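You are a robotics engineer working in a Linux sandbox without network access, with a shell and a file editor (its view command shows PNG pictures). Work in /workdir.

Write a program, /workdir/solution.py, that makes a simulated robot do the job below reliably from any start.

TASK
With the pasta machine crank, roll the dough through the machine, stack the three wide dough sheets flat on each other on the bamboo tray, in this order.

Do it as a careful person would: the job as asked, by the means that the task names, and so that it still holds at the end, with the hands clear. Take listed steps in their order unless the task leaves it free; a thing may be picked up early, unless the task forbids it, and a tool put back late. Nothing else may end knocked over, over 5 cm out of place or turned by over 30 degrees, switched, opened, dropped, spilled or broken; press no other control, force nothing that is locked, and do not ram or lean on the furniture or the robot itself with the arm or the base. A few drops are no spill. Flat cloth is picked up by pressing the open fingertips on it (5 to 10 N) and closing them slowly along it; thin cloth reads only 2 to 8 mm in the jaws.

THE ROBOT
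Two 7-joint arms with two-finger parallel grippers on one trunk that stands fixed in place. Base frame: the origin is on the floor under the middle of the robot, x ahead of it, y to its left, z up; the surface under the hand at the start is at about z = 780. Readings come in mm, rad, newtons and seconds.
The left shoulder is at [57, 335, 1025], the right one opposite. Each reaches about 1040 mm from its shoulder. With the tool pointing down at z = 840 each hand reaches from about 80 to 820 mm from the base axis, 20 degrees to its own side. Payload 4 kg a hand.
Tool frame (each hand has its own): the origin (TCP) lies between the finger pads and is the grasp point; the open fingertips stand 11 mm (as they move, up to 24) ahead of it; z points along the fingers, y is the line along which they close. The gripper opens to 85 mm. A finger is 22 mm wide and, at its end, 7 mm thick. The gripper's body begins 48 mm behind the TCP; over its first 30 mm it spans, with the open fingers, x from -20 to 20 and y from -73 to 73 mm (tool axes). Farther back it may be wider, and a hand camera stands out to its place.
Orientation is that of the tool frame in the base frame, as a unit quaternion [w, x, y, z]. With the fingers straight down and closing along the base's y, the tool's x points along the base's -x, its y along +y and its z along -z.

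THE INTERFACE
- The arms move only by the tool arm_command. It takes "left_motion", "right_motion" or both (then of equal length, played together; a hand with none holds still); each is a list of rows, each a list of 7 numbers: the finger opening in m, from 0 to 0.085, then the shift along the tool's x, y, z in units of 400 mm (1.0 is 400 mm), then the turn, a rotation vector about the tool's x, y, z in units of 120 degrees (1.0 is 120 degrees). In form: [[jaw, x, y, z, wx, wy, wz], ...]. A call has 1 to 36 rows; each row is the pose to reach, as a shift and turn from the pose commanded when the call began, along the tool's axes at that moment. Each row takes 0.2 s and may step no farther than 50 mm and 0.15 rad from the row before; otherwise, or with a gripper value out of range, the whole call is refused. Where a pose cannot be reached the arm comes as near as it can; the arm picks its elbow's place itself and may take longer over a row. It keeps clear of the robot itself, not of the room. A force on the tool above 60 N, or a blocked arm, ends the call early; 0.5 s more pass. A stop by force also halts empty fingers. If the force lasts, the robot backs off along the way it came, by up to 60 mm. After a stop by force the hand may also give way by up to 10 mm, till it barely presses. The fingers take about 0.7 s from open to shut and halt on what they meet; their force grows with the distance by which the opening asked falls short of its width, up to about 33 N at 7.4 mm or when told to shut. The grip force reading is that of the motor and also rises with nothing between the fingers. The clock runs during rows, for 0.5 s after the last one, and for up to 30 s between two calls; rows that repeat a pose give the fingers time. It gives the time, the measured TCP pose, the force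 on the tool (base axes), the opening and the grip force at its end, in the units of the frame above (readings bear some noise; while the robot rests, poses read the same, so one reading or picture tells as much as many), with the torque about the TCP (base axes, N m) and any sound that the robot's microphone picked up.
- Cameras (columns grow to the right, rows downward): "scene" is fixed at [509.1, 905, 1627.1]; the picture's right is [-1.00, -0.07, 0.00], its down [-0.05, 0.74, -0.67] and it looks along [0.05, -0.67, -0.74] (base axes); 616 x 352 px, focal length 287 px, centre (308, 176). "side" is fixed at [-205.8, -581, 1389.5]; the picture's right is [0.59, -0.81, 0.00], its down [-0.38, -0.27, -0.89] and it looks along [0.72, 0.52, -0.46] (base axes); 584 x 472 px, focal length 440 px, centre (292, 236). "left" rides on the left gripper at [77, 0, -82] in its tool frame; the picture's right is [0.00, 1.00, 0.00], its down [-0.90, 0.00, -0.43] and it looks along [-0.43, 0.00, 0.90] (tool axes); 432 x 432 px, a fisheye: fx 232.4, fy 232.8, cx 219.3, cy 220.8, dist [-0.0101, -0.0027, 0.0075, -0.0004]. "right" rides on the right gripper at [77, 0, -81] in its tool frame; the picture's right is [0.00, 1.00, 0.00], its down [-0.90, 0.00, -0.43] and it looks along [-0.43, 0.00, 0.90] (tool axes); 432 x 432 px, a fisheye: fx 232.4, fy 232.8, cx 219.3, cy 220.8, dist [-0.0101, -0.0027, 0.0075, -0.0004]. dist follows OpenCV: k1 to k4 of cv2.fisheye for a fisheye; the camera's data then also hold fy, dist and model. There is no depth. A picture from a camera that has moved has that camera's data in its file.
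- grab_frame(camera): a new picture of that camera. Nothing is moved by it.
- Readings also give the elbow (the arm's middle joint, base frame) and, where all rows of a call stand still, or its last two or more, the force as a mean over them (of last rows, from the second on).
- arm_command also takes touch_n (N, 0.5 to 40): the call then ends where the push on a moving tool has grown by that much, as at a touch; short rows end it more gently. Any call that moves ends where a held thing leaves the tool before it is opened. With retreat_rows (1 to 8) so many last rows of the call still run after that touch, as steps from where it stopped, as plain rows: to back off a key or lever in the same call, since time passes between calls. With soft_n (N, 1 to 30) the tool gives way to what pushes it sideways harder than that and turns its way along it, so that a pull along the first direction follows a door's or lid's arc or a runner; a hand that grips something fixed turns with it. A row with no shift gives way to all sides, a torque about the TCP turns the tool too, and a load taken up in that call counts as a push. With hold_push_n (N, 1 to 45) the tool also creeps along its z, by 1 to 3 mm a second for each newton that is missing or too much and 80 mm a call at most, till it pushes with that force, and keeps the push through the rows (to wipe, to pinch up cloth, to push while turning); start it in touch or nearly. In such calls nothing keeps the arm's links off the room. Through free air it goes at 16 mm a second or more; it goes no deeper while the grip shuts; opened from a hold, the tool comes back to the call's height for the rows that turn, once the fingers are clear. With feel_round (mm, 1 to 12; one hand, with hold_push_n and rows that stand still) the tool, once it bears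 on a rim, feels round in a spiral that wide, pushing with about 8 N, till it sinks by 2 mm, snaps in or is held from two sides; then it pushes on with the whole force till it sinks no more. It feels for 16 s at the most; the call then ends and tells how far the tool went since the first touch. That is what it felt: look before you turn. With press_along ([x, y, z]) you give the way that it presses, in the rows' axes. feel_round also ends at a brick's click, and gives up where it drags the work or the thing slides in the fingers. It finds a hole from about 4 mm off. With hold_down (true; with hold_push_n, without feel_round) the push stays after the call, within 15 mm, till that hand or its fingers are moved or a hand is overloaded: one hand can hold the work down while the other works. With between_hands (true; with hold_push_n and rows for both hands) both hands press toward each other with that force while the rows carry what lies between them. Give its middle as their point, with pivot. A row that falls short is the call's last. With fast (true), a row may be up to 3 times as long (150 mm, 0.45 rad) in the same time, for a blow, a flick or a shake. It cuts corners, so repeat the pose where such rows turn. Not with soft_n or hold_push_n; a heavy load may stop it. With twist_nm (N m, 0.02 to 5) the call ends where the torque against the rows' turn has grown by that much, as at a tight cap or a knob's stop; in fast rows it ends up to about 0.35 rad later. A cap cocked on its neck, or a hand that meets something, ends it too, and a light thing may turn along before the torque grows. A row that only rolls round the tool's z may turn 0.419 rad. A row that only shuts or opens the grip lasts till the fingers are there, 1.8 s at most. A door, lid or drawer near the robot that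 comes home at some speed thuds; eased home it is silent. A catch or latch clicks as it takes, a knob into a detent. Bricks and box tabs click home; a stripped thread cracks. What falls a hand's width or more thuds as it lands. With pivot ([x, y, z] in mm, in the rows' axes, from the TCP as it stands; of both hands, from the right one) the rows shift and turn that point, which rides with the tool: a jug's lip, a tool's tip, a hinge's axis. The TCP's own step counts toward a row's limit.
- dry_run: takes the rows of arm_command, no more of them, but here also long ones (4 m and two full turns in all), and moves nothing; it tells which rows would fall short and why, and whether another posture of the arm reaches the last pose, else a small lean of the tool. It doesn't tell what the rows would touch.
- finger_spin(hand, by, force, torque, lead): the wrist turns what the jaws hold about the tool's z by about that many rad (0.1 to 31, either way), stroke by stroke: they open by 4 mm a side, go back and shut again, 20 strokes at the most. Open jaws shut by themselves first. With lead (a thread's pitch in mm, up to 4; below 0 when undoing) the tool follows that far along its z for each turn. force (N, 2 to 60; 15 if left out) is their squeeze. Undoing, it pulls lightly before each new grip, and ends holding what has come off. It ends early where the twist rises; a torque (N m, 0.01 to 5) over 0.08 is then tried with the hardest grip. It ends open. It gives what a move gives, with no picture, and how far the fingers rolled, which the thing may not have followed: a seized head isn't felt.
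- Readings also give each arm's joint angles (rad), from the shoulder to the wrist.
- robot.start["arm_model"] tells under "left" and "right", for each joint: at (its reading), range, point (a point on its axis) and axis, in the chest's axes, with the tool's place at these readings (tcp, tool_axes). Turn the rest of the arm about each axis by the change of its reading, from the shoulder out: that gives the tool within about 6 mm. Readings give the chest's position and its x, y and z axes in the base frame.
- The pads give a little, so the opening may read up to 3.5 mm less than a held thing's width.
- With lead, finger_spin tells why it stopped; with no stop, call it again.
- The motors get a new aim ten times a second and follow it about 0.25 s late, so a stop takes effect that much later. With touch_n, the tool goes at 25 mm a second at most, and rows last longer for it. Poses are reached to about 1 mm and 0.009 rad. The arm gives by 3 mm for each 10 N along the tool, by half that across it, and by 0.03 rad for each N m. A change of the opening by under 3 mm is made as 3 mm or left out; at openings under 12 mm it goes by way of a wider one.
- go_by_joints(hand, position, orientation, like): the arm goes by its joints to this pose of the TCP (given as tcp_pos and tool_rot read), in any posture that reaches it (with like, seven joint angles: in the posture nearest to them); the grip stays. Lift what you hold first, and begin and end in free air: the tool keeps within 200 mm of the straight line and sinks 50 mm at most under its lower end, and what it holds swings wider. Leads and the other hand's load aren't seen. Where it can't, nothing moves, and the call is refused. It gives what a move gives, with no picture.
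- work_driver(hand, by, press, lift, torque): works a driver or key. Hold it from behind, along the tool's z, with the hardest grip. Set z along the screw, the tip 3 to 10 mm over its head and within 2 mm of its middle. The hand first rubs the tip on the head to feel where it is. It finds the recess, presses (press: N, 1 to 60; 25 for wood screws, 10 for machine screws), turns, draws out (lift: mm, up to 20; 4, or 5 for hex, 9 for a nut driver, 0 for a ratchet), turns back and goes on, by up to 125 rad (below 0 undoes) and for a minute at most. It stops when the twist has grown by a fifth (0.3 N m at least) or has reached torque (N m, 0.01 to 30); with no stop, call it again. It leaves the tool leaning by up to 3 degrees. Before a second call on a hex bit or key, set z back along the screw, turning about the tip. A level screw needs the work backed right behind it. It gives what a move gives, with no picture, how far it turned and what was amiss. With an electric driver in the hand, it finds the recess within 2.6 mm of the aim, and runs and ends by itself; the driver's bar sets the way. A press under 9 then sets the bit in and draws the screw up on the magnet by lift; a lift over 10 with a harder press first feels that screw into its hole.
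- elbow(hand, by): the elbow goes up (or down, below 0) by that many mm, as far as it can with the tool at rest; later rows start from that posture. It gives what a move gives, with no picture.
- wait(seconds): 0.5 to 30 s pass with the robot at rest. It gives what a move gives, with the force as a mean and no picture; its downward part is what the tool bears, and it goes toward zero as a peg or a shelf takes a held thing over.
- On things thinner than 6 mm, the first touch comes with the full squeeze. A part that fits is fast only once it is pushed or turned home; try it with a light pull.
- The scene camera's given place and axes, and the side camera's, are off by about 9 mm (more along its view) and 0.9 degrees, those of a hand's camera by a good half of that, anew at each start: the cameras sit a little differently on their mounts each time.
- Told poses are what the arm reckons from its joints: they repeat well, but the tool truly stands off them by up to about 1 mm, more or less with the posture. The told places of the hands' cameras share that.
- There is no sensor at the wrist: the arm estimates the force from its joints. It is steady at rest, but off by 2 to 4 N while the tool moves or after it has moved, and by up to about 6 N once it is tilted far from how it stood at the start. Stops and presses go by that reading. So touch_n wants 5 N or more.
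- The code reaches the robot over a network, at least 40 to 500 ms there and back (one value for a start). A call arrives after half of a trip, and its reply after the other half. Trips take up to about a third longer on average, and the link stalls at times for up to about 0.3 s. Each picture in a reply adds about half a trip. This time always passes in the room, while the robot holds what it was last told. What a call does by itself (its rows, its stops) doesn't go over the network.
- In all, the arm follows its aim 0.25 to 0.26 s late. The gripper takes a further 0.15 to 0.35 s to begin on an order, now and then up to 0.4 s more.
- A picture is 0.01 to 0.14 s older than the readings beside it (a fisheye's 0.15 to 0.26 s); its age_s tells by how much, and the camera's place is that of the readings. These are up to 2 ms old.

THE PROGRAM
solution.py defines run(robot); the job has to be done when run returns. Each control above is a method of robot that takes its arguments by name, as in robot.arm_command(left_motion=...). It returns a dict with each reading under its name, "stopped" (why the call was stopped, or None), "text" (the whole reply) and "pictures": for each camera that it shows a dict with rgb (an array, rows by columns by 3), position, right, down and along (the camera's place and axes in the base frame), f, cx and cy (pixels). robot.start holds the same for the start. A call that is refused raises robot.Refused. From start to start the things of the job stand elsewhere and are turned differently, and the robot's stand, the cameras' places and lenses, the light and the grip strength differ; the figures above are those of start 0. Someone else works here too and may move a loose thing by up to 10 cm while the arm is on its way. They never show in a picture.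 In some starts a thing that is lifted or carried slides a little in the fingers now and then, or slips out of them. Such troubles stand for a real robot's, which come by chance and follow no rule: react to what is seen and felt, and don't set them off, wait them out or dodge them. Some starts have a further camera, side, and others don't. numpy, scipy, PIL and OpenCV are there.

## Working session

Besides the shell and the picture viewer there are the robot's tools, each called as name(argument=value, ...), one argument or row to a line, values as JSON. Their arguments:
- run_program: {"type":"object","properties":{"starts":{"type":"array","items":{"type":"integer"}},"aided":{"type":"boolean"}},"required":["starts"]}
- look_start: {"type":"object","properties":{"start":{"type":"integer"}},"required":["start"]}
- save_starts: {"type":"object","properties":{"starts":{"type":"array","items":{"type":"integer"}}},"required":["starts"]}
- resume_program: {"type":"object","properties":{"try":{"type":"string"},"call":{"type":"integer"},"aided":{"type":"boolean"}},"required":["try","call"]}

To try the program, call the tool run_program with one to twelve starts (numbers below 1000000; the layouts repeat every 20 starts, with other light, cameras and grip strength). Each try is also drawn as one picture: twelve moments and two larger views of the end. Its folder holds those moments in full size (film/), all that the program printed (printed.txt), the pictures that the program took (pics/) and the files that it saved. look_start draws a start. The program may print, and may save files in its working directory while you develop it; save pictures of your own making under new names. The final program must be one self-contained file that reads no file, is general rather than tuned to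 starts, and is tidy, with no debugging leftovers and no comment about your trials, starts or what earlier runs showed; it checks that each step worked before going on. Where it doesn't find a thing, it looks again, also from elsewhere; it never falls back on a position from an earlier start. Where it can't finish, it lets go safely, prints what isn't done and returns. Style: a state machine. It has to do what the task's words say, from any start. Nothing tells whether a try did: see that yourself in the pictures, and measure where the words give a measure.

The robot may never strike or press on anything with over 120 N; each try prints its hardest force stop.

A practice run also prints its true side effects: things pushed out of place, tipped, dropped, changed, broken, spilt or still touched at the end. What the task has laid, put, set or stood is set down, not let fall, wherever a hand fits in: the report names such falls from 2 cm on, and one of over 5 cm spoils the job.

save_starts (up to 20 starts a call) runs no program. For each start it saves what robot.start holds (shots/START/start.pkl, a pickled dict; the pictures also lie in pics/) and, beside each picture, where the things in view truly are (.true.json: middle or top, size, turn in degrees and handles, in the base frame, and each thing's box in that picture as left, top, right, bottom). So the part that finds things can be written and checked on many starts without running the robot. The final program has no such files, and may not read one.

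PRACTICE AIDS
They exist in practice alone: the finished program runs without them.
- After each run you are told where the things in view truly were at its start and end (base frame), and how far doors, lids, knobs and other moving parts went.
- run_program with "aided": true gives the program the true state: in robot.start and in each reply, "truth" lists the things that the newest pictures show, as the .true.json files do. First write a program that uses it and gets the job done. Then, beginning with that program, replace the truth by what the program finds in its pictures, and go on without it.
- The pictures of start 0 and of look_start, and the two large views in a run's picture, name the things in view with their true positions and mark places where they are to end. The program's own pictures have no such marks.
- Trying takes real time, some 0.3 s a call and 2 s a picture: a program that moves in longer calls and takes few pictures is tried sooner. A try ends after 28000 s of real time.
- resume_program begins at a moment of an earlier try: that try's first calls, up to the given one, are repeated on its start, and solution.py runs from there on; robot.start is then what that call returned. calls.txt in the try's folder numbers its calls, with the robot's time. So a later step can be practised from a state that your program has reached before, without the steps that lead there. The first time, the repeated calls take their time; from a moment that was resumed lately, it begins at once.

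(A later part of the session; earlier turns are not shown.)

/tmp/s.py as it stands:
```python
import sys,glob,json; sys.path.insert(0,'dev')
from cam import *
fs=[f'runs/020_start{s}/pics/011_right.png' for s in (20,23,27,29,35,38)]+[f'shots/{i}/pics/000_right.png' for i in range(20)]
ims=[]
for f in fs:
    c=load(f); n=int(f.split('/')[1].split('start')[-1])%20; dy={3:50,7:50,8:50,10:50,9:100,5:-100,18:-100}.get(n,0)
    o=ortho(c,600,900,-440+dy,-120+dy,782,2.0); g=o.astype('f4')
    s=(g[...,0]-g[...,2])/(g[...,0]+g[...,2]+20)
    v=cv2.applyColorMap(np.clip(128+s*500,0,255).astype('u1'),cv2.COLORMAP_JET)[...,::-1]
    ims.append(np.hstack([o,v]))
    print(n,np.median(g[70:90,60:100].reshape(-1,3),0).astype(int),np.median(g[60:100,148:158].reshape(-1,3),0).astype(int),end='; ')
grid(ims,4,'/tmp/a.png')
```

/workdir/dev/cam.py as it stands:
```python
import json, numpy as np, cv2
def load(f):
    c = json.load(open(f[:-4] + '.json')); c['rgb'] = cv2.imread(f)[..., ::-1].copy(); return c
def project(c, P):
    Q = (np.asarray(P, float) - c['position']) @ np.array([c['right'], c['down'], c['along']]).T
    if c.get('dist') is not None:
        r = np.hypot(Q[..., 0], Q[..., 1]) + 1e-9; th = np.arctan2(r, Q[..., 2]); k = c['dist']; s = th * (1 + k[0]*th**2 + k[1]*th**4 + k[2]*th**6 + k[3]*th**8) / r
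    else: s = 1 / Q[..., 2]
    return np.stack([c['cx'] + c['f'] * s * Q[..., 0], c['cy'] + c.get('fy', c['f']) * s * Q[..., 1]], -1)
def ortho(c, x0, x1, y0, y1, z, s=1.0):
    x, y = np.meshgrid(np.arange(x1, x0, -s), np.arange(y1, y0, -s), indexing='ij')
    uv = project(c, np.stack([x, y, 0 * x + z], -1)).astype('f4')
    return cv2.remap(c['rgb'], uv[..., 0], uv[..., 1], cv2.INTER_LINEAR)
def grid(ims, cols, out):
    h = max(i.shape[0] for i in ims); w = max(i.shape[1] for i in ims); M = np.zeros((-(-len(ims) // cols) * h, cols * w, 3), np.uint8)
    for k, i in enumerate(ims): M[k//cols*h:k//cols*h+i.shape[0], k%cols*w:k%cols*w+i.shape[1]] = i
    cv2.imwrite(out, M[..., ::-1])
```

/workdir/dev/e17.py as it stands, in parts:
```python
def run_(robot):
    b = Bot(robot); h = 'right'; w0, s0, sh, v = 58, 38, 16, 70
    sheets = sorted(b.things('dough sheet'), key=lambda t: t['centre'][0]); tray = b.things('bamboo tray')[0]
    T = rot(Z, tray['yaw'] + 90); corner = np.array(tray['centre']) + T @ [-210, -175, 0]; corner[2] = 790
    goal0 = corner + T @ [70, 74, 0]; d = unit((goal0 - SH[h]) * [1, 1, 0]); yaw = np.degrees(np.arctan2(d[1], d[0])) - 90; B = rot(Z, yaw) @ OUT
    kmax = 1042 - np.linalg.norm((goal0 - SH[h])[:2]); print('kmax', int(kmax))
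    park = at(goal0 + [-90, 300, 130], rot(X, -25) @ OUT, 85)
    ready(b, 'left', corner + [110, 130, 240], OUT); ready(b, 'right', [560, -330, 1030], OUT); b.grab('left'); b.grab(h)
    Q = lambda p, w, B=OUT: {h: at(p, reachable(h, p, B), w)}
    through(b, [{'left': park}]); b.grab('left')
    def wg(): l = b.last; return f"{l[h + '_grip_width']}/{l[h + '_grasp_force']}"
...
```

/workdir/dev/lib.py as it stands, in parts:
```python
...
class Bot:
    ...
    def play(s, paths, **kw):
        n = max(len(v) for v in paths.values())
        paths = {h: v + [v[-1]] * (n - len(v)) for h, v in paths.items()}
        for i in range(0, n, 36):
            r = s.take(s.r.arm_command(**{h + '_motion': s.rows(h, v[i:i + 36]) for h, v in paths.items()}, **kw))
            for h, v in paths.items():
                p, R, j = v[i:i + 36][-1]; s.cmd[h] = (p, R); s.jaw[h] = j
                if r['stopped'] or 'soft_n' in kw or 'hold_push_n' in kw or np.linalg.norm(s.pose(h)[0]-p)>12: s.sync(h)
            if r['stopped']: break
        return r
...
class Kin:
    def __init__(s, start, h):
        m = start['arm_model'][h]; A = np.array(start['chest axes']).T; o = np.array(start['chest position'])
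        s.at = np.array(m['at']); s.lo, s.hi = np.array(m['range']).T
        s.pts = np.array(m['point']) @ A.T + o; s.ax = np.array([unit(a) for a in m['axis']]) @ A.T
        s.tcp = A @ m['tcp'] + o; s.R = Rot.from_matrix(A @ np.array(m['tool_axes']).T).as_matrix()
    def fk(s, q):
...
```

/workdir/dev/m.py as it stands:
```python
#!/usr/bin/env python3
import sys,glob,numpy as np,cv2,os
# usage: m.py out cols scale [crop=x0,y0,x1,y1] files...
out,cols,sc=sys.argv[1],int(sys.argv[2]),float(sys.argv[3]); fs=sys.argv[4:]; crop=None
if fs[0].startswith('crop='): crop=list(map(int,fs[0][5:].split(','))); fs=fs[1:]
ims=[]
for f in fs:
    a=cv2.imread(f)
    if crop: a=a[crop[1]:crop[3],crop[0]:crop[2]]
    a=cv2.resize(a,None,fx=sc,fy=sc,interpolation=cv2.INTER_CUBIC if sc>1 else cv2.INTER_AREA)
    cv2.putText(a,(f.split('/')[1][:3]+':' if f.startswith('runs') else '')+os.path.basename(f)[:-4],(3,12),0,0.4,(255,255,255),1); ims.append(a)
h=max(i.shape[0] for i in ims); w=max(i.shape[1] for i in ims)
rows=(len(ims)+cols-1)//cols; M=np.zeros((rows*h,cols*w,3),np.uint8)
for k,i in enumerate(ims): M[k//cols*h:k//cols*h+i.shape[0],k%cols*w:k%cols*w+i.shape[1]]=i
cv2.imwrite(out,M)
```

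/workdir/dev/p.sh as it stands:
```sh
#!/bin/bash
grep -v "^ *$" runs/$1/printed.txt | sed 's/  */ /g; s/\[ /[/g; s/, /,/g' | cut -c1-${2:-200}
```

View /tmp/a.png

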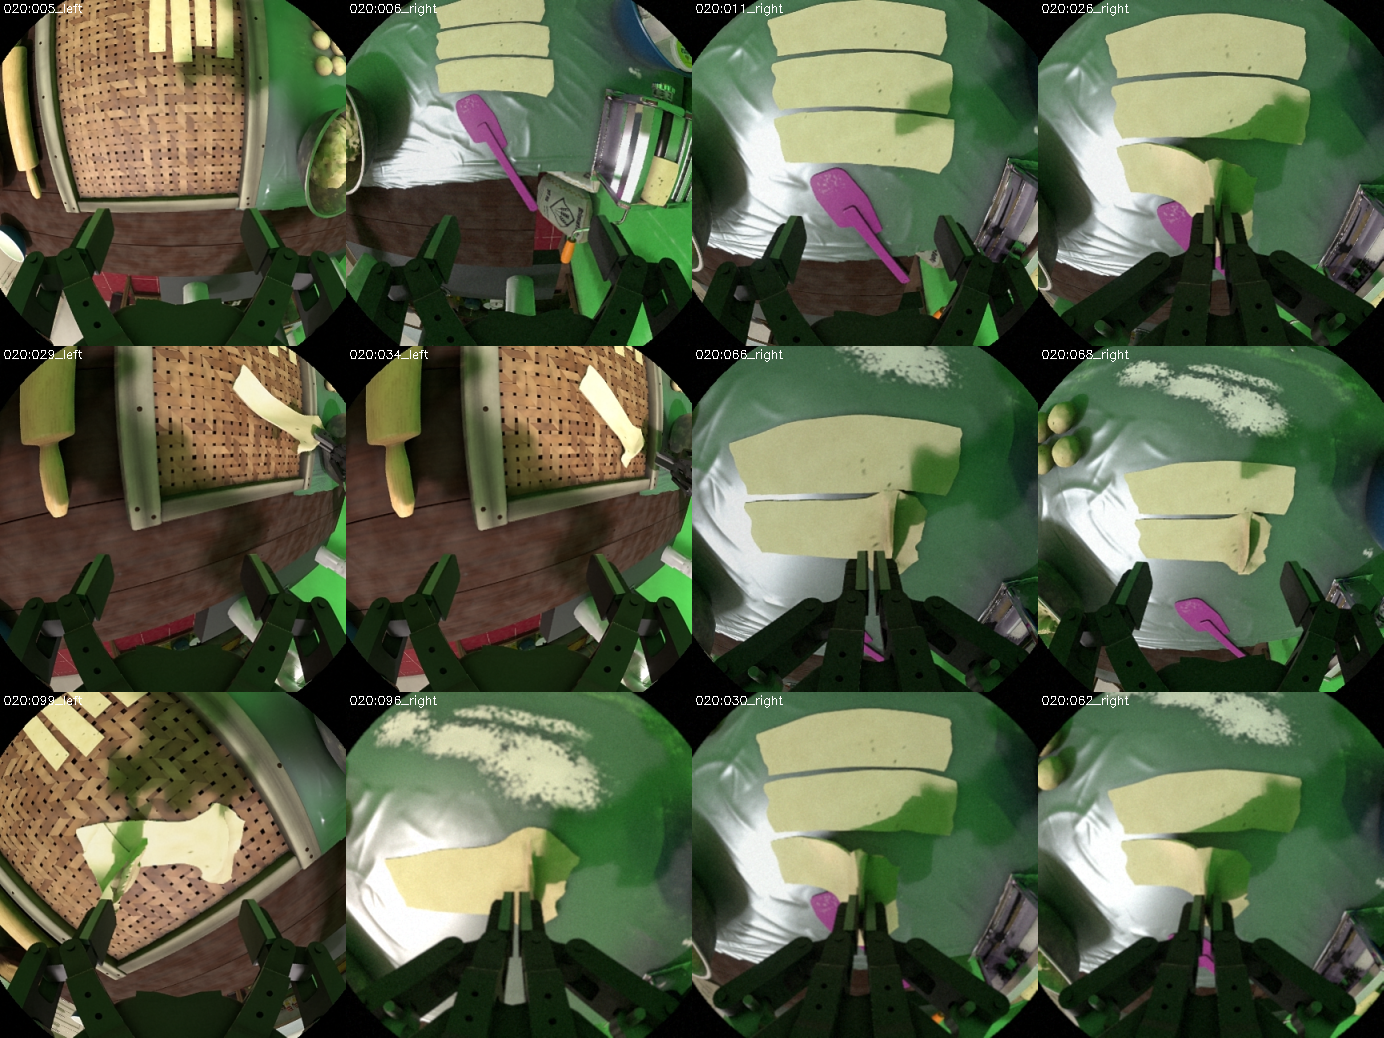

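```bash
cd /workdir && sed -i "s#f'runs/020_start{s}/pics/011_right.png'#sorted(glob.glob(f'runs/020_start{s}/pics/*_right.png'))[2]#" /tmp/s.py && rm /tmp/a.png && python3 /tmp/s.py
```

```text
0 [195 200 146] [40 89 46]; 3 [214 207 144] [43 93 42]; 7 [164 174 132] [31 77 39]; 9 [202 205 149] [39 89 43]; 15 [189 192 141] [37 85 42]; 18 [175 181 140] [34 80 42]; 0 [237 241 180] [ 78 127  85]; 1 [188 190 138] [62 99 66]; 2 [164 179 114] [59 60 50]; 3 [202 221 160] [ 77 126  93]; 4 [157 173 107] [ 66 108  70]; 5 [120 158  84] [ 68 113  79]; 6 [213 213 146] [70 91 72]; 7 [208 201 142] [44 78 39]; 8 [211 209 144] [54 97 55]; 9 [199 207 169] [48 96 64]; 10 [177 190 127] [ 68 112  75]; 11 [226 213 150] [48 47 36]; 12 [149 173 105] [ 68 110  76]; 13 [213 231 162] [ 84 133  94]; 14 [127 150  89] [47 51 43]; 15 [231 234 182] [ 72 118  84]; 16 [161 174 103] [59 99 60]; 17 [177 185 129] [ 61 106  67]; 18 [214 203 137] [ 70 106  63]; 19 [145 168 114] [ 61 106  74]; 
```

View /tmp/a.png

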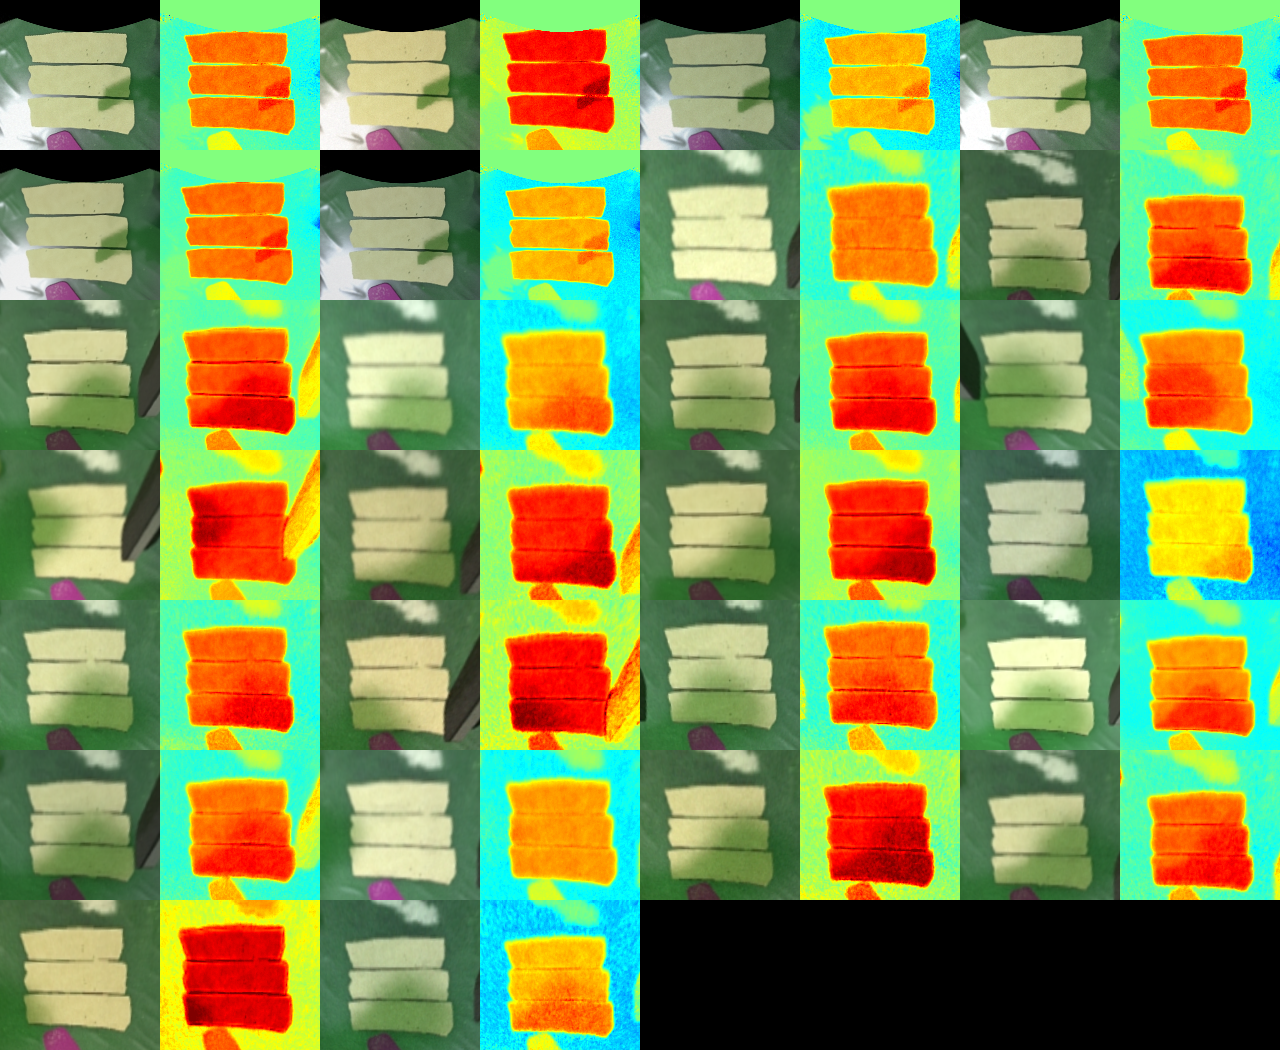

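```bash
cd /workdir && cat > /tmp/s.py <<'EOF'
import sys,glob,json; sys.path.insert(0,'dev')
from cam import *
fs=[sorted(glob.glob(f'runs/020_start{s}/pics/*_left.png'))[1] for s in (20,23,27,38)]+[f'shots/{i}/pics/000_scene.png' for i in range(20)]
ims=[]
for f in fs:
    c=load(f)
    o=ortho(c,300,1050,0,850,790,5.0); g=cv2.GaussianBlur(o.astype('f4'),(0,0),1)
    s=(g[...,0]-g[...,2])/(g[...,0]+g[...,2]+20)
    v=cv2.applyColorMap(np.clip(60+s*400,0,255).astype('u1'),cv2.COLORMAP_JET)[...,::-1]
    ims.append(np.hstack([o,v]))
grid(ims,4,'/tmp/a.png')
EOF
python3 /tmp/s.py
```

```text
(no output)
```

View /tmp/a.png

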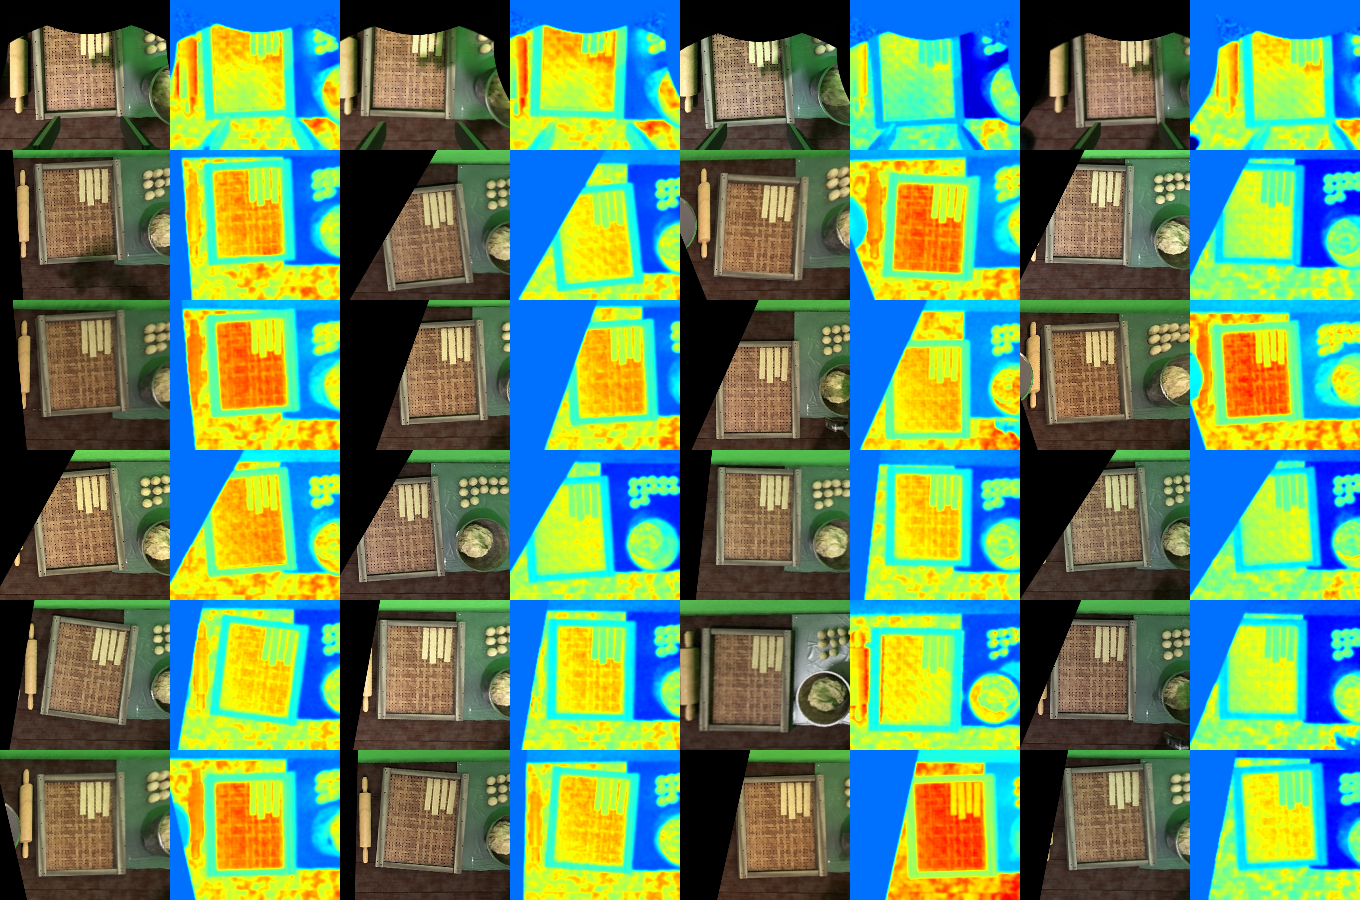

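```bash
cd /workdir && cat > /tmp/s.py <<'EOF'
import sys,glob,json,os; sys.path.insert(0,'dev')
from cam import *
for i in range(20):
    dy={3:50,7:50,8:50,10:50,9:100,5:-100,18:-100}.get(i,0); out=[]
    for cam in ('scene','right','side','left'):
        f=f'shots/{i}/pics/000_{cam}.png'
        if not os.path.exists(f): continue
        c=load(f); o=ortho(c,100,1000,-900,900,848,2.0); h=cv2.cvtColor(o,cv2.COLOR_RGB2HSV)
        m=(h[...,0]>=7)&(h[...,0]<=24)&(h[...,1]>160)&(h[...,2]>100)
        n,l,st,ce=cv2.connectedComponentsWithStats(m.astype('u1'))
        out.append(cam[:2]+str([(int(1000-2*ce[k][1]-343),int(900-2*ce[k][0]+431-dy),int(st[k,4]*4)) for k in range(1,n) if st[k,4]>60]).replace(' ',''))
    print(i,*out)
EOF
python3 /tmp/s.py; ls runs/005_start5/pics/*.png | xargs -n1 basename | tr '\n' ' '; bash dev/p.sh 005_start5 150 | grep "^\[q\|^\[at" | head -16; python3 -c "
import pickle,numpy as np
print([np.array(pickle.load(open(f'shots/{i}/start.pkl','rb'))['right_tcp_pos'],int).tolist() for i in range(20)])"
```

```text
0 sc[(34,16,1652)] ri[(-2,-7,1352)] si[(505,-105,648),(-2,6,1476)] le[]
1 sc[(476,-140,280),(-31,-14,1852)] ri[(-11,6,1468)] si[(6,29,3272)] le[]
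2 sc[(544,-194,396),(18,-38,3008)] ri[(-10,7,716),(-14,-8,724)] si[(560,-107,644),(5,3,1676),(-109,-123,420)] le[(501,-130,568)]
3 sc[(11,12,724),(3,-8,432)] ri[(512,-100,472),(0,2,992)] si[(9,21,3260)] le[(485,-118,444)]
4 sc[(-7,25,2208)] ri[(-1,-7,1496)] si[(-5,-22,3720)] le[(508,-153,528)]
5 sc[(19,19,2436)] ri[(513,-106,676),(-4,9,396),(-6,-2,660)] si[(574,-97,260),(13,9,1620),(-124,-80,288)] le[]
6 sc[(502,-87,608),(5,30,1420)] ri[(7,8,680),(5,-7,680)] si[(14,-23,3736)] le[]
7 sc[(6,53,2728)] ri[(-2,0,1452)] si[(14,39,4032)] le[(514,-119,1656)]
8 sc[(495,-187,248),(-31,-72,2168)] ri[(-1,-4,1556)] si[(-19,-54,5028)] le[(519,-165,756)]
9 sc[(493,-77,380),(-13,29,1484)] ri[(5,6,1256)] si[(1,4,4052)] le[(511,-129,832)]
10 sc[(-15,31,1096)] ri[(-1,10,492),(-1,-3,736)] si[(5,-16,3860)] le[(495,-125,316)]
11 sc[(0,-1,1380)] ri[(1,0,1616)] si[(544,-231,592),(375,970,296),(289,965,684),(6,-56,4392)] le[]
12 sc[(502,-179,348),(-6,-54,1216)] ri[(540,-121,500),(-1,-7,1392)] si[(0,8,1060)] le[]
13 sc[(-8,0,1040)] ri[(-1,8,392),(-2,-7,552)] si[(-2,-39,2088),(-3,-77,776)] le[]
14 sc[(-24,8,1384)] ri[(7,0,1444)] si[(-10,17,1732),(-15,-13,1000)] le[]
15 sc[(-33,12,1516)] ri[(-5,0,1408)] si[(1,16,3268)] le[]
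16 sc[(3,-7,2900)] ri[(-7,2,1480)] si[(29,8,1776),(-195,-146,428)] le[(498,-118,612)]
17 sc[(2,-30,1460)] ri[(0,6,1336)] si[(2,19,3004)] le[(502,-125,880)]
18 sc[(-29,-20,2664)] ri[(-1,5,1536)] si[(194,1223,260),(-2,3,1844),(-189,-63,344)] le[]
19 sc[(-10,-40,1696)] ri[(-7,0,1268)] si[(6,-5,1772)] le[(482,-79,284)]
000_left.png 000_right.png 000_scene.png 000_side.png 013_side.png 022_side.png 031_side.png 040_side.png 049_side.png 059_side.png 068_side.png 077_right.png 080_right.png [at] t=5.1 p=[342.7 -530.9 847.2] dp=[-0.3 0.1 -0.8] dR=[-0.1 -0. -0.2] F=[-2.1,-1.8,0.2] M=[0.22,-0.29,0.12] w=34.0 g=0.0 stop=None 
[q0] t=7.7 p=[342.9 -525.2 889.9] dp=[-0.4 0. -0.5] dR=[0.1 0.2 0.3] F=[-4.5,1.0,-1.5] M=[-0.17,-0.39,0.06] w=22.0 g=40.7 stop=None 
[q1] t=12.4 p=[342.6 -540.2 929.7] dp=[0.1 1.2 -0.3] dR=[0.3 0.3 0.2] F=[-0.8,5.6,0.4] M=[-0.38,0.13,0.06] w=22.0 g=39.4 stop=None 
[q2] t=17.2 p=[340.7 -573.6 956.3] dp=[0. 1.5 0.1] dR=[0.3 -0.1 0.2] F=[-0.3,4.6,1.7] M=[0.06,0.28,0.15] w=22.0 g=39.7 stop=None 
[q3] t=22.4 p=[338.5 -615.8 962.6] dp=[0. 1.6 0.6] dR=[0.6 -0.1 0.1] F=[2.0,5.7,3.4] M=[-0.04,-0.02,0.01] w=22.0 g=39.2 stop=None 
[q4] t=27.4 p=[336.8 -655.8 946.9] dp=[0.4 1.1 1.1] dR=[0.7 -0.2 0.1] F=[-0.9,3.0,3.4] M=[0.12,-0.1,0.28] w=22.0 g=40.2 stop=None 
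[q5] t=32.1 p=[335. -682.2 913.7] dp=[-0. 0.9 1.7] dR=[0.3 -0.1 0.2] F=[-3.2,2.3,3.6] M=[0.19,-0.27,0.09] w=22.0 g=39.6 stop=None 
[q6] t=37.4 p=[335. -689.3 870.8] dp=[0.3 -0.4 1.2] dR=[0.4 -0.1 0.1] F=[-0.8,-0.5,1.8] M=[-0.09,-0.12,0.24] w=22.0 g=39.7 stop=None 
[q7] t=42.0 p=[335.1 -674.6 830.2] dp=[-0.5 -1.8 0.2] dR=[0.3 0.1 0.2] F=[-0.9,-4.3,0.9] M=[0.02,-0.16,0.04] w=22.0 g=38.9 stop=None 
[q8] t=47.1 p=[337.2 -639.5 803.1] dp=[-0.1 -0.5 -0.7] dR=[0.2 0.1 0.2] F=[-3.1,-2.7,1.2] M=[-0.05,-0.55,0.06] w=22.0 g=39.7 stop=None 
[q9] t=52.2 p=[339.7 -596.1 798.6] dp=[0.1 0.6 0.6] dR=[0.3 0.1 0.1] F=[1.9,0.4,-0.1] M=[-0.23,0.18,0.04] w=22.0 g=39.1 stop=None 
[q10] t=57.1 p=[341. -557. 814.2] dp=[-0.6 0.2 -0. ] dR=[0.1 0.1 0.2] F=[-0.9,2.3,1.5] M=[-0.39,0.23,0.18] w=22.0 g=39.5 stop=None 
[q11] t=61.9 p=[343.1 -531.1 847.7] dp=[0.1 -0.1 -0.3] dR=[0.1 0. 0.4] F=[1.0,1.2,-2.8] M=[-0.15,0.13,-0.01] w=22.0 g=39.5 stop=None 
[q12] t=67.1 p=[343.3 -524.9 890.2] dp=[-0. 0.3 -0.2] dR=[0.3 0.1 0.2] F=[0.2,-1.3,-2.3] M=[0.3,0.11,-0.03] w=22.0 g=39.7 stop=None 
[q13] t=72.0 p=[342.8 -540.4 929.6] dp=[0.3 1. -0.4] dR=[0.2 0.2 0.3] F=[-1.3,3.1,1.0] M=[-0.11,0.14,-0.05] w=22.0 g=39.4 stop=None 
[q14] t=76.8 p=[340.6 -573.7 956.4] dp=[-0.1 1.4 0.2] dR=[0.3 -0.1 0.2] F=[-2.4,4.6,3.4] M=[-0.08,-0.15,-0.08] w=22.0 g=39.2 stop=None 
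[[407, -214, 1092], [393, -238, 1131], [488, -239, 1039], [404, -218, 1104], [477, -258, 1039], [495, -457, 1068], [501, -209, 1040], [426, -172, 1079], [410, -206, 1103], [416, -194, 1097], [479, -257, 1082], [422, -181, 1083], [451, -302, 1047], [472, -267, 1035], [411, -206, 1101], [391, -241, 1110], [462, -286, 1086], [383, -255, 1121], [427, -387, 1111], [470, -272, 1057]]
```

```bash
cd /workdir && python3 dev/m.py /tmp/a.png 3 1 runs/005_start5/pics/000_right.png runs/005_start5/pics/077_right.png runs/005_start5/pics/080_right.png; cat runs/005_start5/pics/077_right.json; python3 -c "
import pickle; s=pickle.load(open('shots/0/start.pkl','rb')); print(s['arm_model']['right']['range'], s['arm_model']['left']['range']); print(s['pictures']['right'].keys(), s['pictures']['scene'].keys())"
```

```text
{"position": [452.2, -603.1, 1111.3], "right": [0.0533, 0.9985, -0.0043], "down": [0.9018, -0.0463, 0.4295], "along": [0.4287, -0.0267, -0.9031], "f": 232.4, "cx": 219.3, "cy": 220.8, "fy": 232.8, "dist": [-0.0101, -0.0027, 0.0075, -0.0004], "model": "fisheye", "age_s": 0.181}[[-3.05433, 3.05433], [-2.19911, 2.19911], [-3.05433, 3.05433], [0.03491, 2.53073], [-3.05433, 3.05433], [-2.04204, 2.04204], [-3.05433, 3.05433]] [[-3.05433, 3.05433], [-2.19911, 2.19911], [-3.05433, 3.05433], [0.03491, 2.53073], [-3.05433, 3.05433], [-2.04204, 2.04204], [-3.05433, 3.05433]]
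dict_keys(['position', 'right', 'down', 'along', 'f', 'cx', 'cy', 'fy', 'dist', 'model', 'age_s', 'rgb']) dict_keys(['position', 'right', 'down', 'along', 'f', 'cx', 'cy', 'age_s', 'rgb'])
```

View /tmp/a.png

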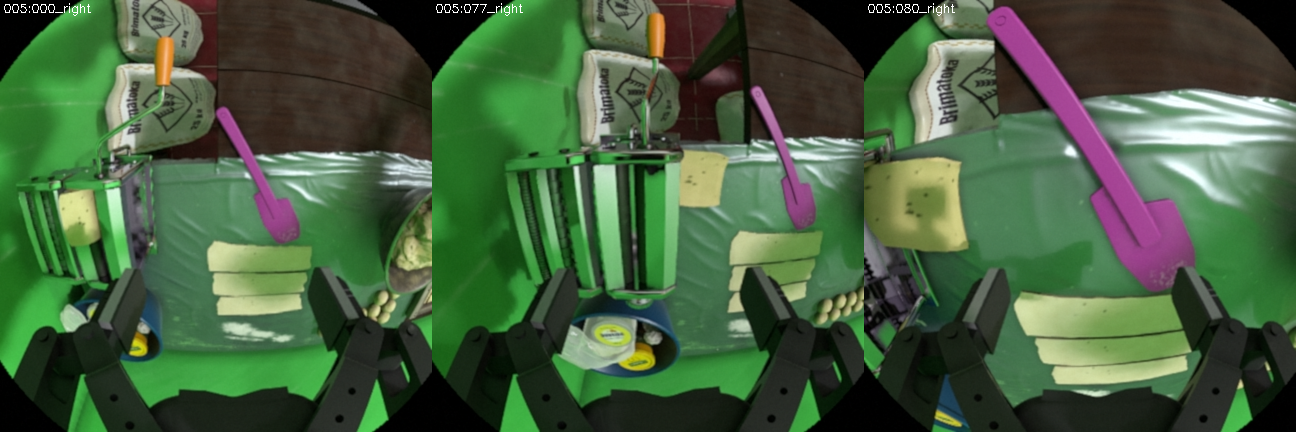

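```bash
cd /workdir && f() { ls runs/020_start$1/pics/*_left.png | sed -n "$2p"; }; python3 dev/m.py /tmp/a.png 3 1.3 crop=50,100,390,290 $(f 23 6) $(f 23 7) $(f 23 11) $(f 29 7) $(f 27 15) $(f 35 6) $(f 35 15) $(f 38 7) $(f 38 15)
```

```text
(no output)
```

View /tmp/a.png

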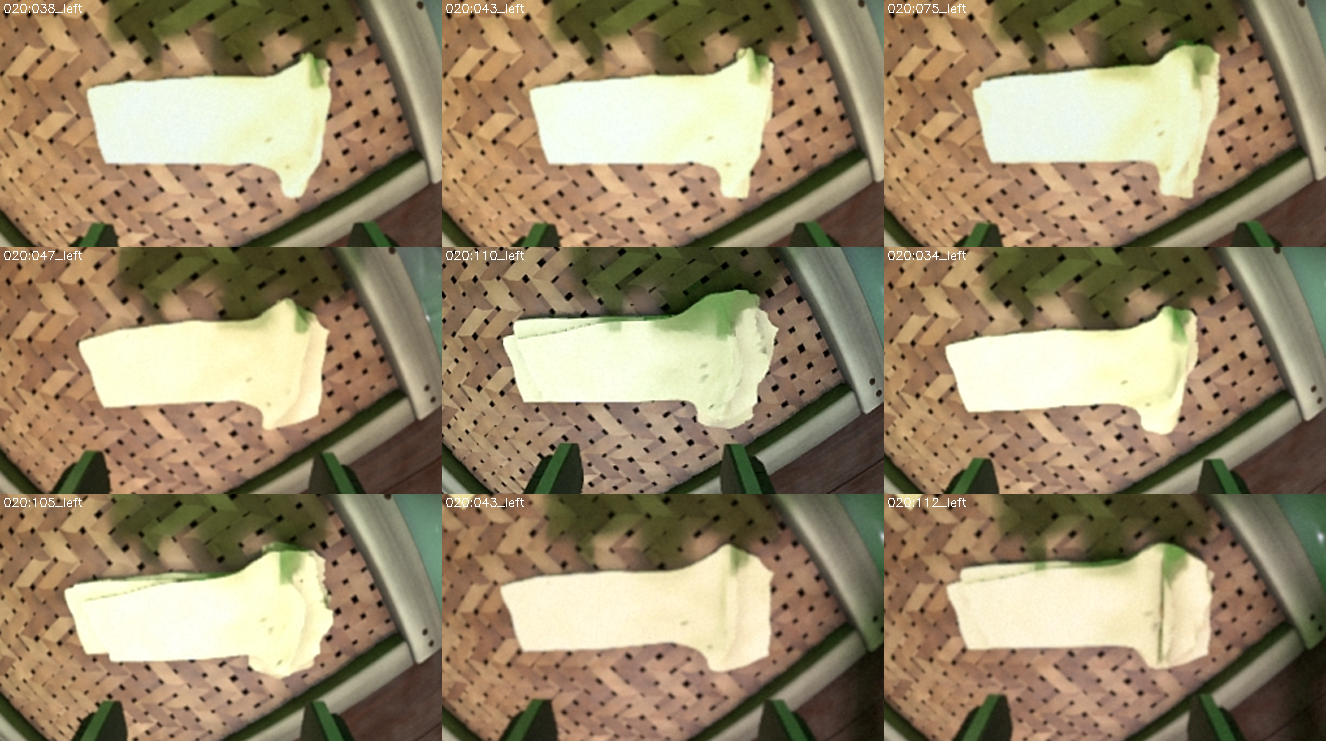

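```bash
cd /workdir && cat > dev/main.py <<'EOF'
"""Crank the dough through the pasta machine, then stack the three wide sheets on the bamboo tray.

The right hand turns the crank and carries each sheet by a fold pinched up near one end. The left
hand watches the tray and pats the folds flat. Lengths are in mm, angles in degrees, forces in N.
"""
from collections import Counter, namedtuple

import cv2
import numpy as np
from scipy import ndimage
from scipy.optimize import least_squares
from scipy.spatial.transform import Rotation

X, Y, Z = np.eye(3)
CAMERA_IN = np.diag([-1.0, 1.0, -1.0])   # fingers down, hand camera on the robot's side
CAMERA_OUT = np.diag([1.0, -1.0, -1.0])  # fingers down, hand camera on the far side

# Robot
WRIST_REACH = 724     # shoulder to wrist, with the elbow still a little bent
HAND_LENGTH = 334     # wrist to fingertips
TIP_REACH = 1042      # farthest level distance of the fingertips from the shoulder
WIDE_OPEN = 85

# Table and tray
TABLE = 780
TRAY_FLOOR = TABLE + 10
CLEAR = TABLE + 180   # empty fingertips pass over everything on the table
CRUISE = TABLE + 295  # so does a hanging sheet

# Pasta machine
CRANK_RADIUS = 83
SHAFT_HEIGHT = TABLE + 100
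FEED = np.array([195, -29, 21])     # from the middle of the handle's circle: along the shaft, forward, up
OUTLET = np.array([199, 75, -95])
STROKE = 30
MOST_TURNS = 5

# Sheets
SHEET_COUNT = 3
THICKNESS = 2.5
PINCH_INSET = 38      # from the sheet's end to the middle of the open fingers
PINCH_SPAN = 58
PINCH_SHIFT = 16      # the fingers move inward while closing, so the short end is drawn in, not the body
PEEL = [(0, 15), (6, 30), (18, 50), (40, 80)]  # (along, up): lifts the fold without pulling on the sheet

Pose = namedtuple('Pose', 'tcp axes jaw')
Outline = namedtuple('Outline', 'centre axis length width area')
Sheet = namedtuple('Sheet', 'head tail axis')  # it is held near its head; the axis points to its tail
Tray = namedtuple('Tray', 'corner axes')       # the floor's near right corner, and the two edges from there


class Trouble(Exception):
    """The job cannot go on."""


# ---------------------------------------------------------------------------------------- geometry

def unit(vector):
    return vector / np.linalg.norm(vector)


def level(vector):
    return vector * [1, 1, 0]


def at_height(point, z):
    return np.array([point[0], point[1], z])


def apart(a, b):
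    return np.linalg.norm(level(a - b), axis=-1)


def turn(axis, degrees):
    return Rotation.from_rotvec(unit(axis) * np.radians(degrees)).as_matrix()


def yaw_of(direction):
    """The turn about the vertical that takes the base's y to this direction."""
    return np.degrees(np.arctan2(-direction[0], direction[1]))


def angle_between(a, b):
    return Rotation.from_matrix(a.T @ b).magnitude()


def tips_ahead(jaw):
    """How far the fingertips stand ahead of the TCP; they swing forward as they close."""
    return np.sqrt(57.5 ** 2 - (jaw / 2 - 5.5) ** 2) - 33


def by_tips(tips, axes, jaw):
    return Pose(tips - axes[:, 2] * tips_ahead(jaw), axes, jaw)


def line(start, end, step):
    """Rows from one pose to another."""
    twist = Rotation.from_matrix(start.axes.T @ end.axes).as_rotvec()
    count = int(max(np.linalg.norm(end.tcp - start.tcp) / step, np.linalg.norm(twist) / 0.13)) + 1
    return [Pose(start.tcp + part * (end.tcp - start.tcp),
                 start.axes @ Rotation.from_rotvec(part * twist).as_matrix(),
                 start.jaw + part * (end.jaw - start.jaw)) for part in np.arange(1, count + 1) / count]


# -------------------------------------------------------------------------------------------- arms

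class Kinematics:
    """The arm's model, used to choose a posture."""

    def __init__(self, start, side):
        model = start['arm_model'][side]
        chest, origin = np.array(start['chest axes']).T, np.array(start['chest position'])
        self.home = np.array(model['at'])
        self.low, self.high = np.array(model['range']).T
        self.points = np.array(model['point']) @ chest.T + origin
        self.hinges = np.array(model['axis']) @ chest.T
        self.tcp = chest @ model['tcp'] + origin
        self.axes = chest @ np.array(model['tool_axes']).T

    def forward(self, angles):
        """The TCP, the tool's axes and the elbow."""
        turns = Rotation.from_rotvec(self.hinges * (angles - self.home)[:, None]).as_matrix()
        axes, shift, joints = np.eye(3), np.zeros(3), []
        for joint_turn, point in zip(turns, self.points):
            joints.append(axes @ point + shift)
            shift = shift + axes @ (point - joint_turn @ point)
            axes = axes @ joint_turn
        return axes @ self.tcp + shift, axes @ self.axes, joints[3]

    def posture(self, pose, seed, elbow_y=None):
        """Joint angles for the pose, near the six angles of the seed; the wrist rolls as it must."""
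        def misfit(angles):
            tcp, axes, elbow = self.forward(angles)
            return np.r_[tcp - pose.tcp, 300 * Rotation.from_matrix(axes @ pose.axes.T).as_rotvec(),
                         0.3 * (angles[:6] - seed), 0 if elbow_y is None else 0.03 * (elbow[1] - elbow_y)]

        fits = [least_squares(misfit, [*seed, roll], bounds=(self.low + 0.1, self.high - 0.1), max_nfev=60)
                for roll in (-2.2, 0, 2.2)]
        return min(fits, key=lambda fit: fit.cost).x


class Arm:
    def __init__(self, robot, side):
        self.robot, self.side = robot, side
        self.shoulder = np.array([60, 330 if side == 'left' else -330, 1025.0])
        self.kinematics = Kinematics(robot.start, side)
        self.camera_offset = np.zeros(3)  # how far the camera sits off its given place, in tool axes
        self.reply = robot.start
        self.aim = self.measured

    @property
    def measured(self):
        w, x, y, z = self.reply[f'{self.side}_tool_rot']
        return Pose(np.array(self.reply[f'{self.side}_tcp_pos'], float), Rotation.from_quat([x, y, z, w]).as_matrix(),
                    min(self.reply[f'{self.side}_grip_width'], WIDE_OPEN))

    @property
    def tips(self):
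        tcp, axes, jaw = self.measured
        return tcp + axes[:, 2] * tips_ahead(jaw)

    @property
    def squeeze(self):
        return self.reply[f'{self.side}_grasp_force']

    def look(self):
        picture = dict(self.robot.grab_frame(camera=self.side)['pictures'][self.side])
        picture['position'] = picture['position'] + self.aim.axes @ self.camera_offset
        return picture

    def tilt_for(self, tips, reach=WRIST_REACH):
        """How far from the vertical the fingers must point outward to get there."""
        offset = tips - self.shoulder
        span = np.linalg.norm(offset, axis=-1)
        slack = np.arccos(np.clip((span ** 2 + HAND_LENGTH ** 2 - reach ** 2) / (2 * HAND_LENGTH * span), -1, 1))
        return np.degrees(np.maximum(0, np.arccos(-offset[..., 2] / span) - slack))

    def over(self, tips, jaw, yaw=0.0, tilt=None):
        """The pose with the fingertips there, pointing as nearly down as the reach allows."""
        tilt = self.tilt_for(tips) if tilt is None else tilt
        return by_tips(tips, turn(np.cross(tips - self.shoulder, Z), tilt) @ turn(Z, yaw) @ CAMERA_OUT, jaw)

    def play(self, poses, **options):
        """Goes through the poses, one a row. Tells whether it came to the end."""
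        for first in range(0, len(poses), 36):
            part, (tcp, axes, _) = poses[first:first + 36], self.aim
            rows = [np.r_[np.clip(pose.jaw, 0, WIDE_OPEN) / 1000, axes.T @ (pose.tcp - tcp) / 400,
                          Rotation.from_matrix(axes.T @ pose.axes).as_rotvec() / np.radians(120)].tolist()
                    for pose in part]
            self.reply = self.robot.arm_command(**{f'{self.side}_motion': rows}, **options)
            self.aim = part[-1]
            cut_short = bool(self.reply['stopped']) or 'out of reach' in self.reply['text']
            if cut_short or 'hold_push_n' in options:
                self.aim = self.measured._replace(jaw=self.aim.jaw)
            if cut_short:
                return False
        return True

    def attempt(self, *poses, step=35, **options):
        """Goes in straight lines from pose to pose. Tells whether it came to the end."""
        return self.play([row for start, end in zip((self.aim,) + poses, poses) for row in line(start, end, step)],
                         **options)

    def move(self, *poses, step=35):
        if not self.attempt(*poses, step=step):
            raise Trouble(f"the {self.side} arm was held up ({self.reply['stopped'] or 'out of reach'})")

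    def jaws(self, opening):
        self.play([self.aim._replace(jaw=opening)])

    def swing(self, pose, elbow_y=None):
        """Goes to the pose by its joints, with the elbow up, or leaning inward to elbow_y."""
        if elbow_y is None:
            offset = pose.tcp - self.shoulder
            seed = [np.arctan2(offset[1], offset[0]) * self.kinematics.hinges[0, 2], 0.5, 0, 1.3, 0, 1.3]
        else:
            seed = [0.4, 0.5, 1.1, 1.4, -0.4, 1.5]
        x, y, z, w = Rotation.from_matrix(pose.axes).as_quat().tolist()
        self.reply = self.robot.go_by_joints(hand=self.side, position=pose.tcp.tolist(), orientation=[w, x, y, z],
                                             like=self.kinematics.posture(pose, seed, elbow_y).tolist())
        if self.reply['stopped']:
            self.aim = self.measured
            raise Trouble(f"the {self.side} arm was held up ({self.reply['stopped']})")
        self.aim = pose._replace(jaw=self.aim.jaw)

    def glide(self, yaw, stations, fast=False):
        """Moves without jerks through stations of (fingertips, yaw, mm a row), beginning at the given yaw."""
        knots = np.array([[*self.tips, yaw]] + [[*tips, station_yaw] for tips, station_yaw, _ in stations])
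        lengths = np.linalg.norm(np.diff(knots[:, :3], axis=0), axis=1)
        times = np.r_[0, np.cumsum(lengths / [speed for _, _, speed in stations])]
        step_limit, turn_limit, tilt_rate = (147, 0.435, 11.5) if fast else (49, 0.145, 5.7)
        while True:
            fine = np.arange(-2.9, times[-1] + 3.9, 0.1)
            path = np.array([np.interp(fine, times, column) for column in knots.T]).T
            path = ndimage.gaussian_filter1d(path, 13, axis=0, mode='nearest')[10::10]
            path[-1] = knots[-1]
            rows = np.arange(len(path))
            tilts = (self.tilt_for(path[:, :3]) - tilt_rate * abs(rows[:, None] - rows)).max(axis=1)
            poses = [self.over(point[:3], self.aim.jaw, point[3], tilt) for point, tilt in zip(path, tilts)]
            if all(np.linalg.norm(a.tcp - b.tcp) < step_limit and angle_between(a.axes, b.axes) < turn_limit
                   for a, b in zip(poses, poses[1:])):
                return self.play(line(self.aim, poses[0], 35) + poses[1:], **({'fast': True} if fast else {}))
            times *= 1.05


# ------------------------------------------------------------------------------------------ vision

def project(picture, points):
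    """The column and row at which points of the base frame appear."""
    local = (points - picture['position']) @ np.array([picture['right'], picture['down'], picture['along']]).T
    if picture.get('model') == 'fisheye':
        radius = np.hypot(local[..., 0], local[..., 1]) + 1e-9
        angle = np.arctan2(radius, local[..., 2])
        scale = angle * np.polyval([*picture['dist'][::-1], 1], angle ** 2) / radius
    else:
        scale = 1 / np.maximum(local[..., 2], 1)
    return np.stack([picture['cx'] + picture['f'] * scale * local[..., 0],
                     picture['cy'] + picture.get('fy', picture['f']) * scale * local[..., 1]], axis=-1)


class Plan:
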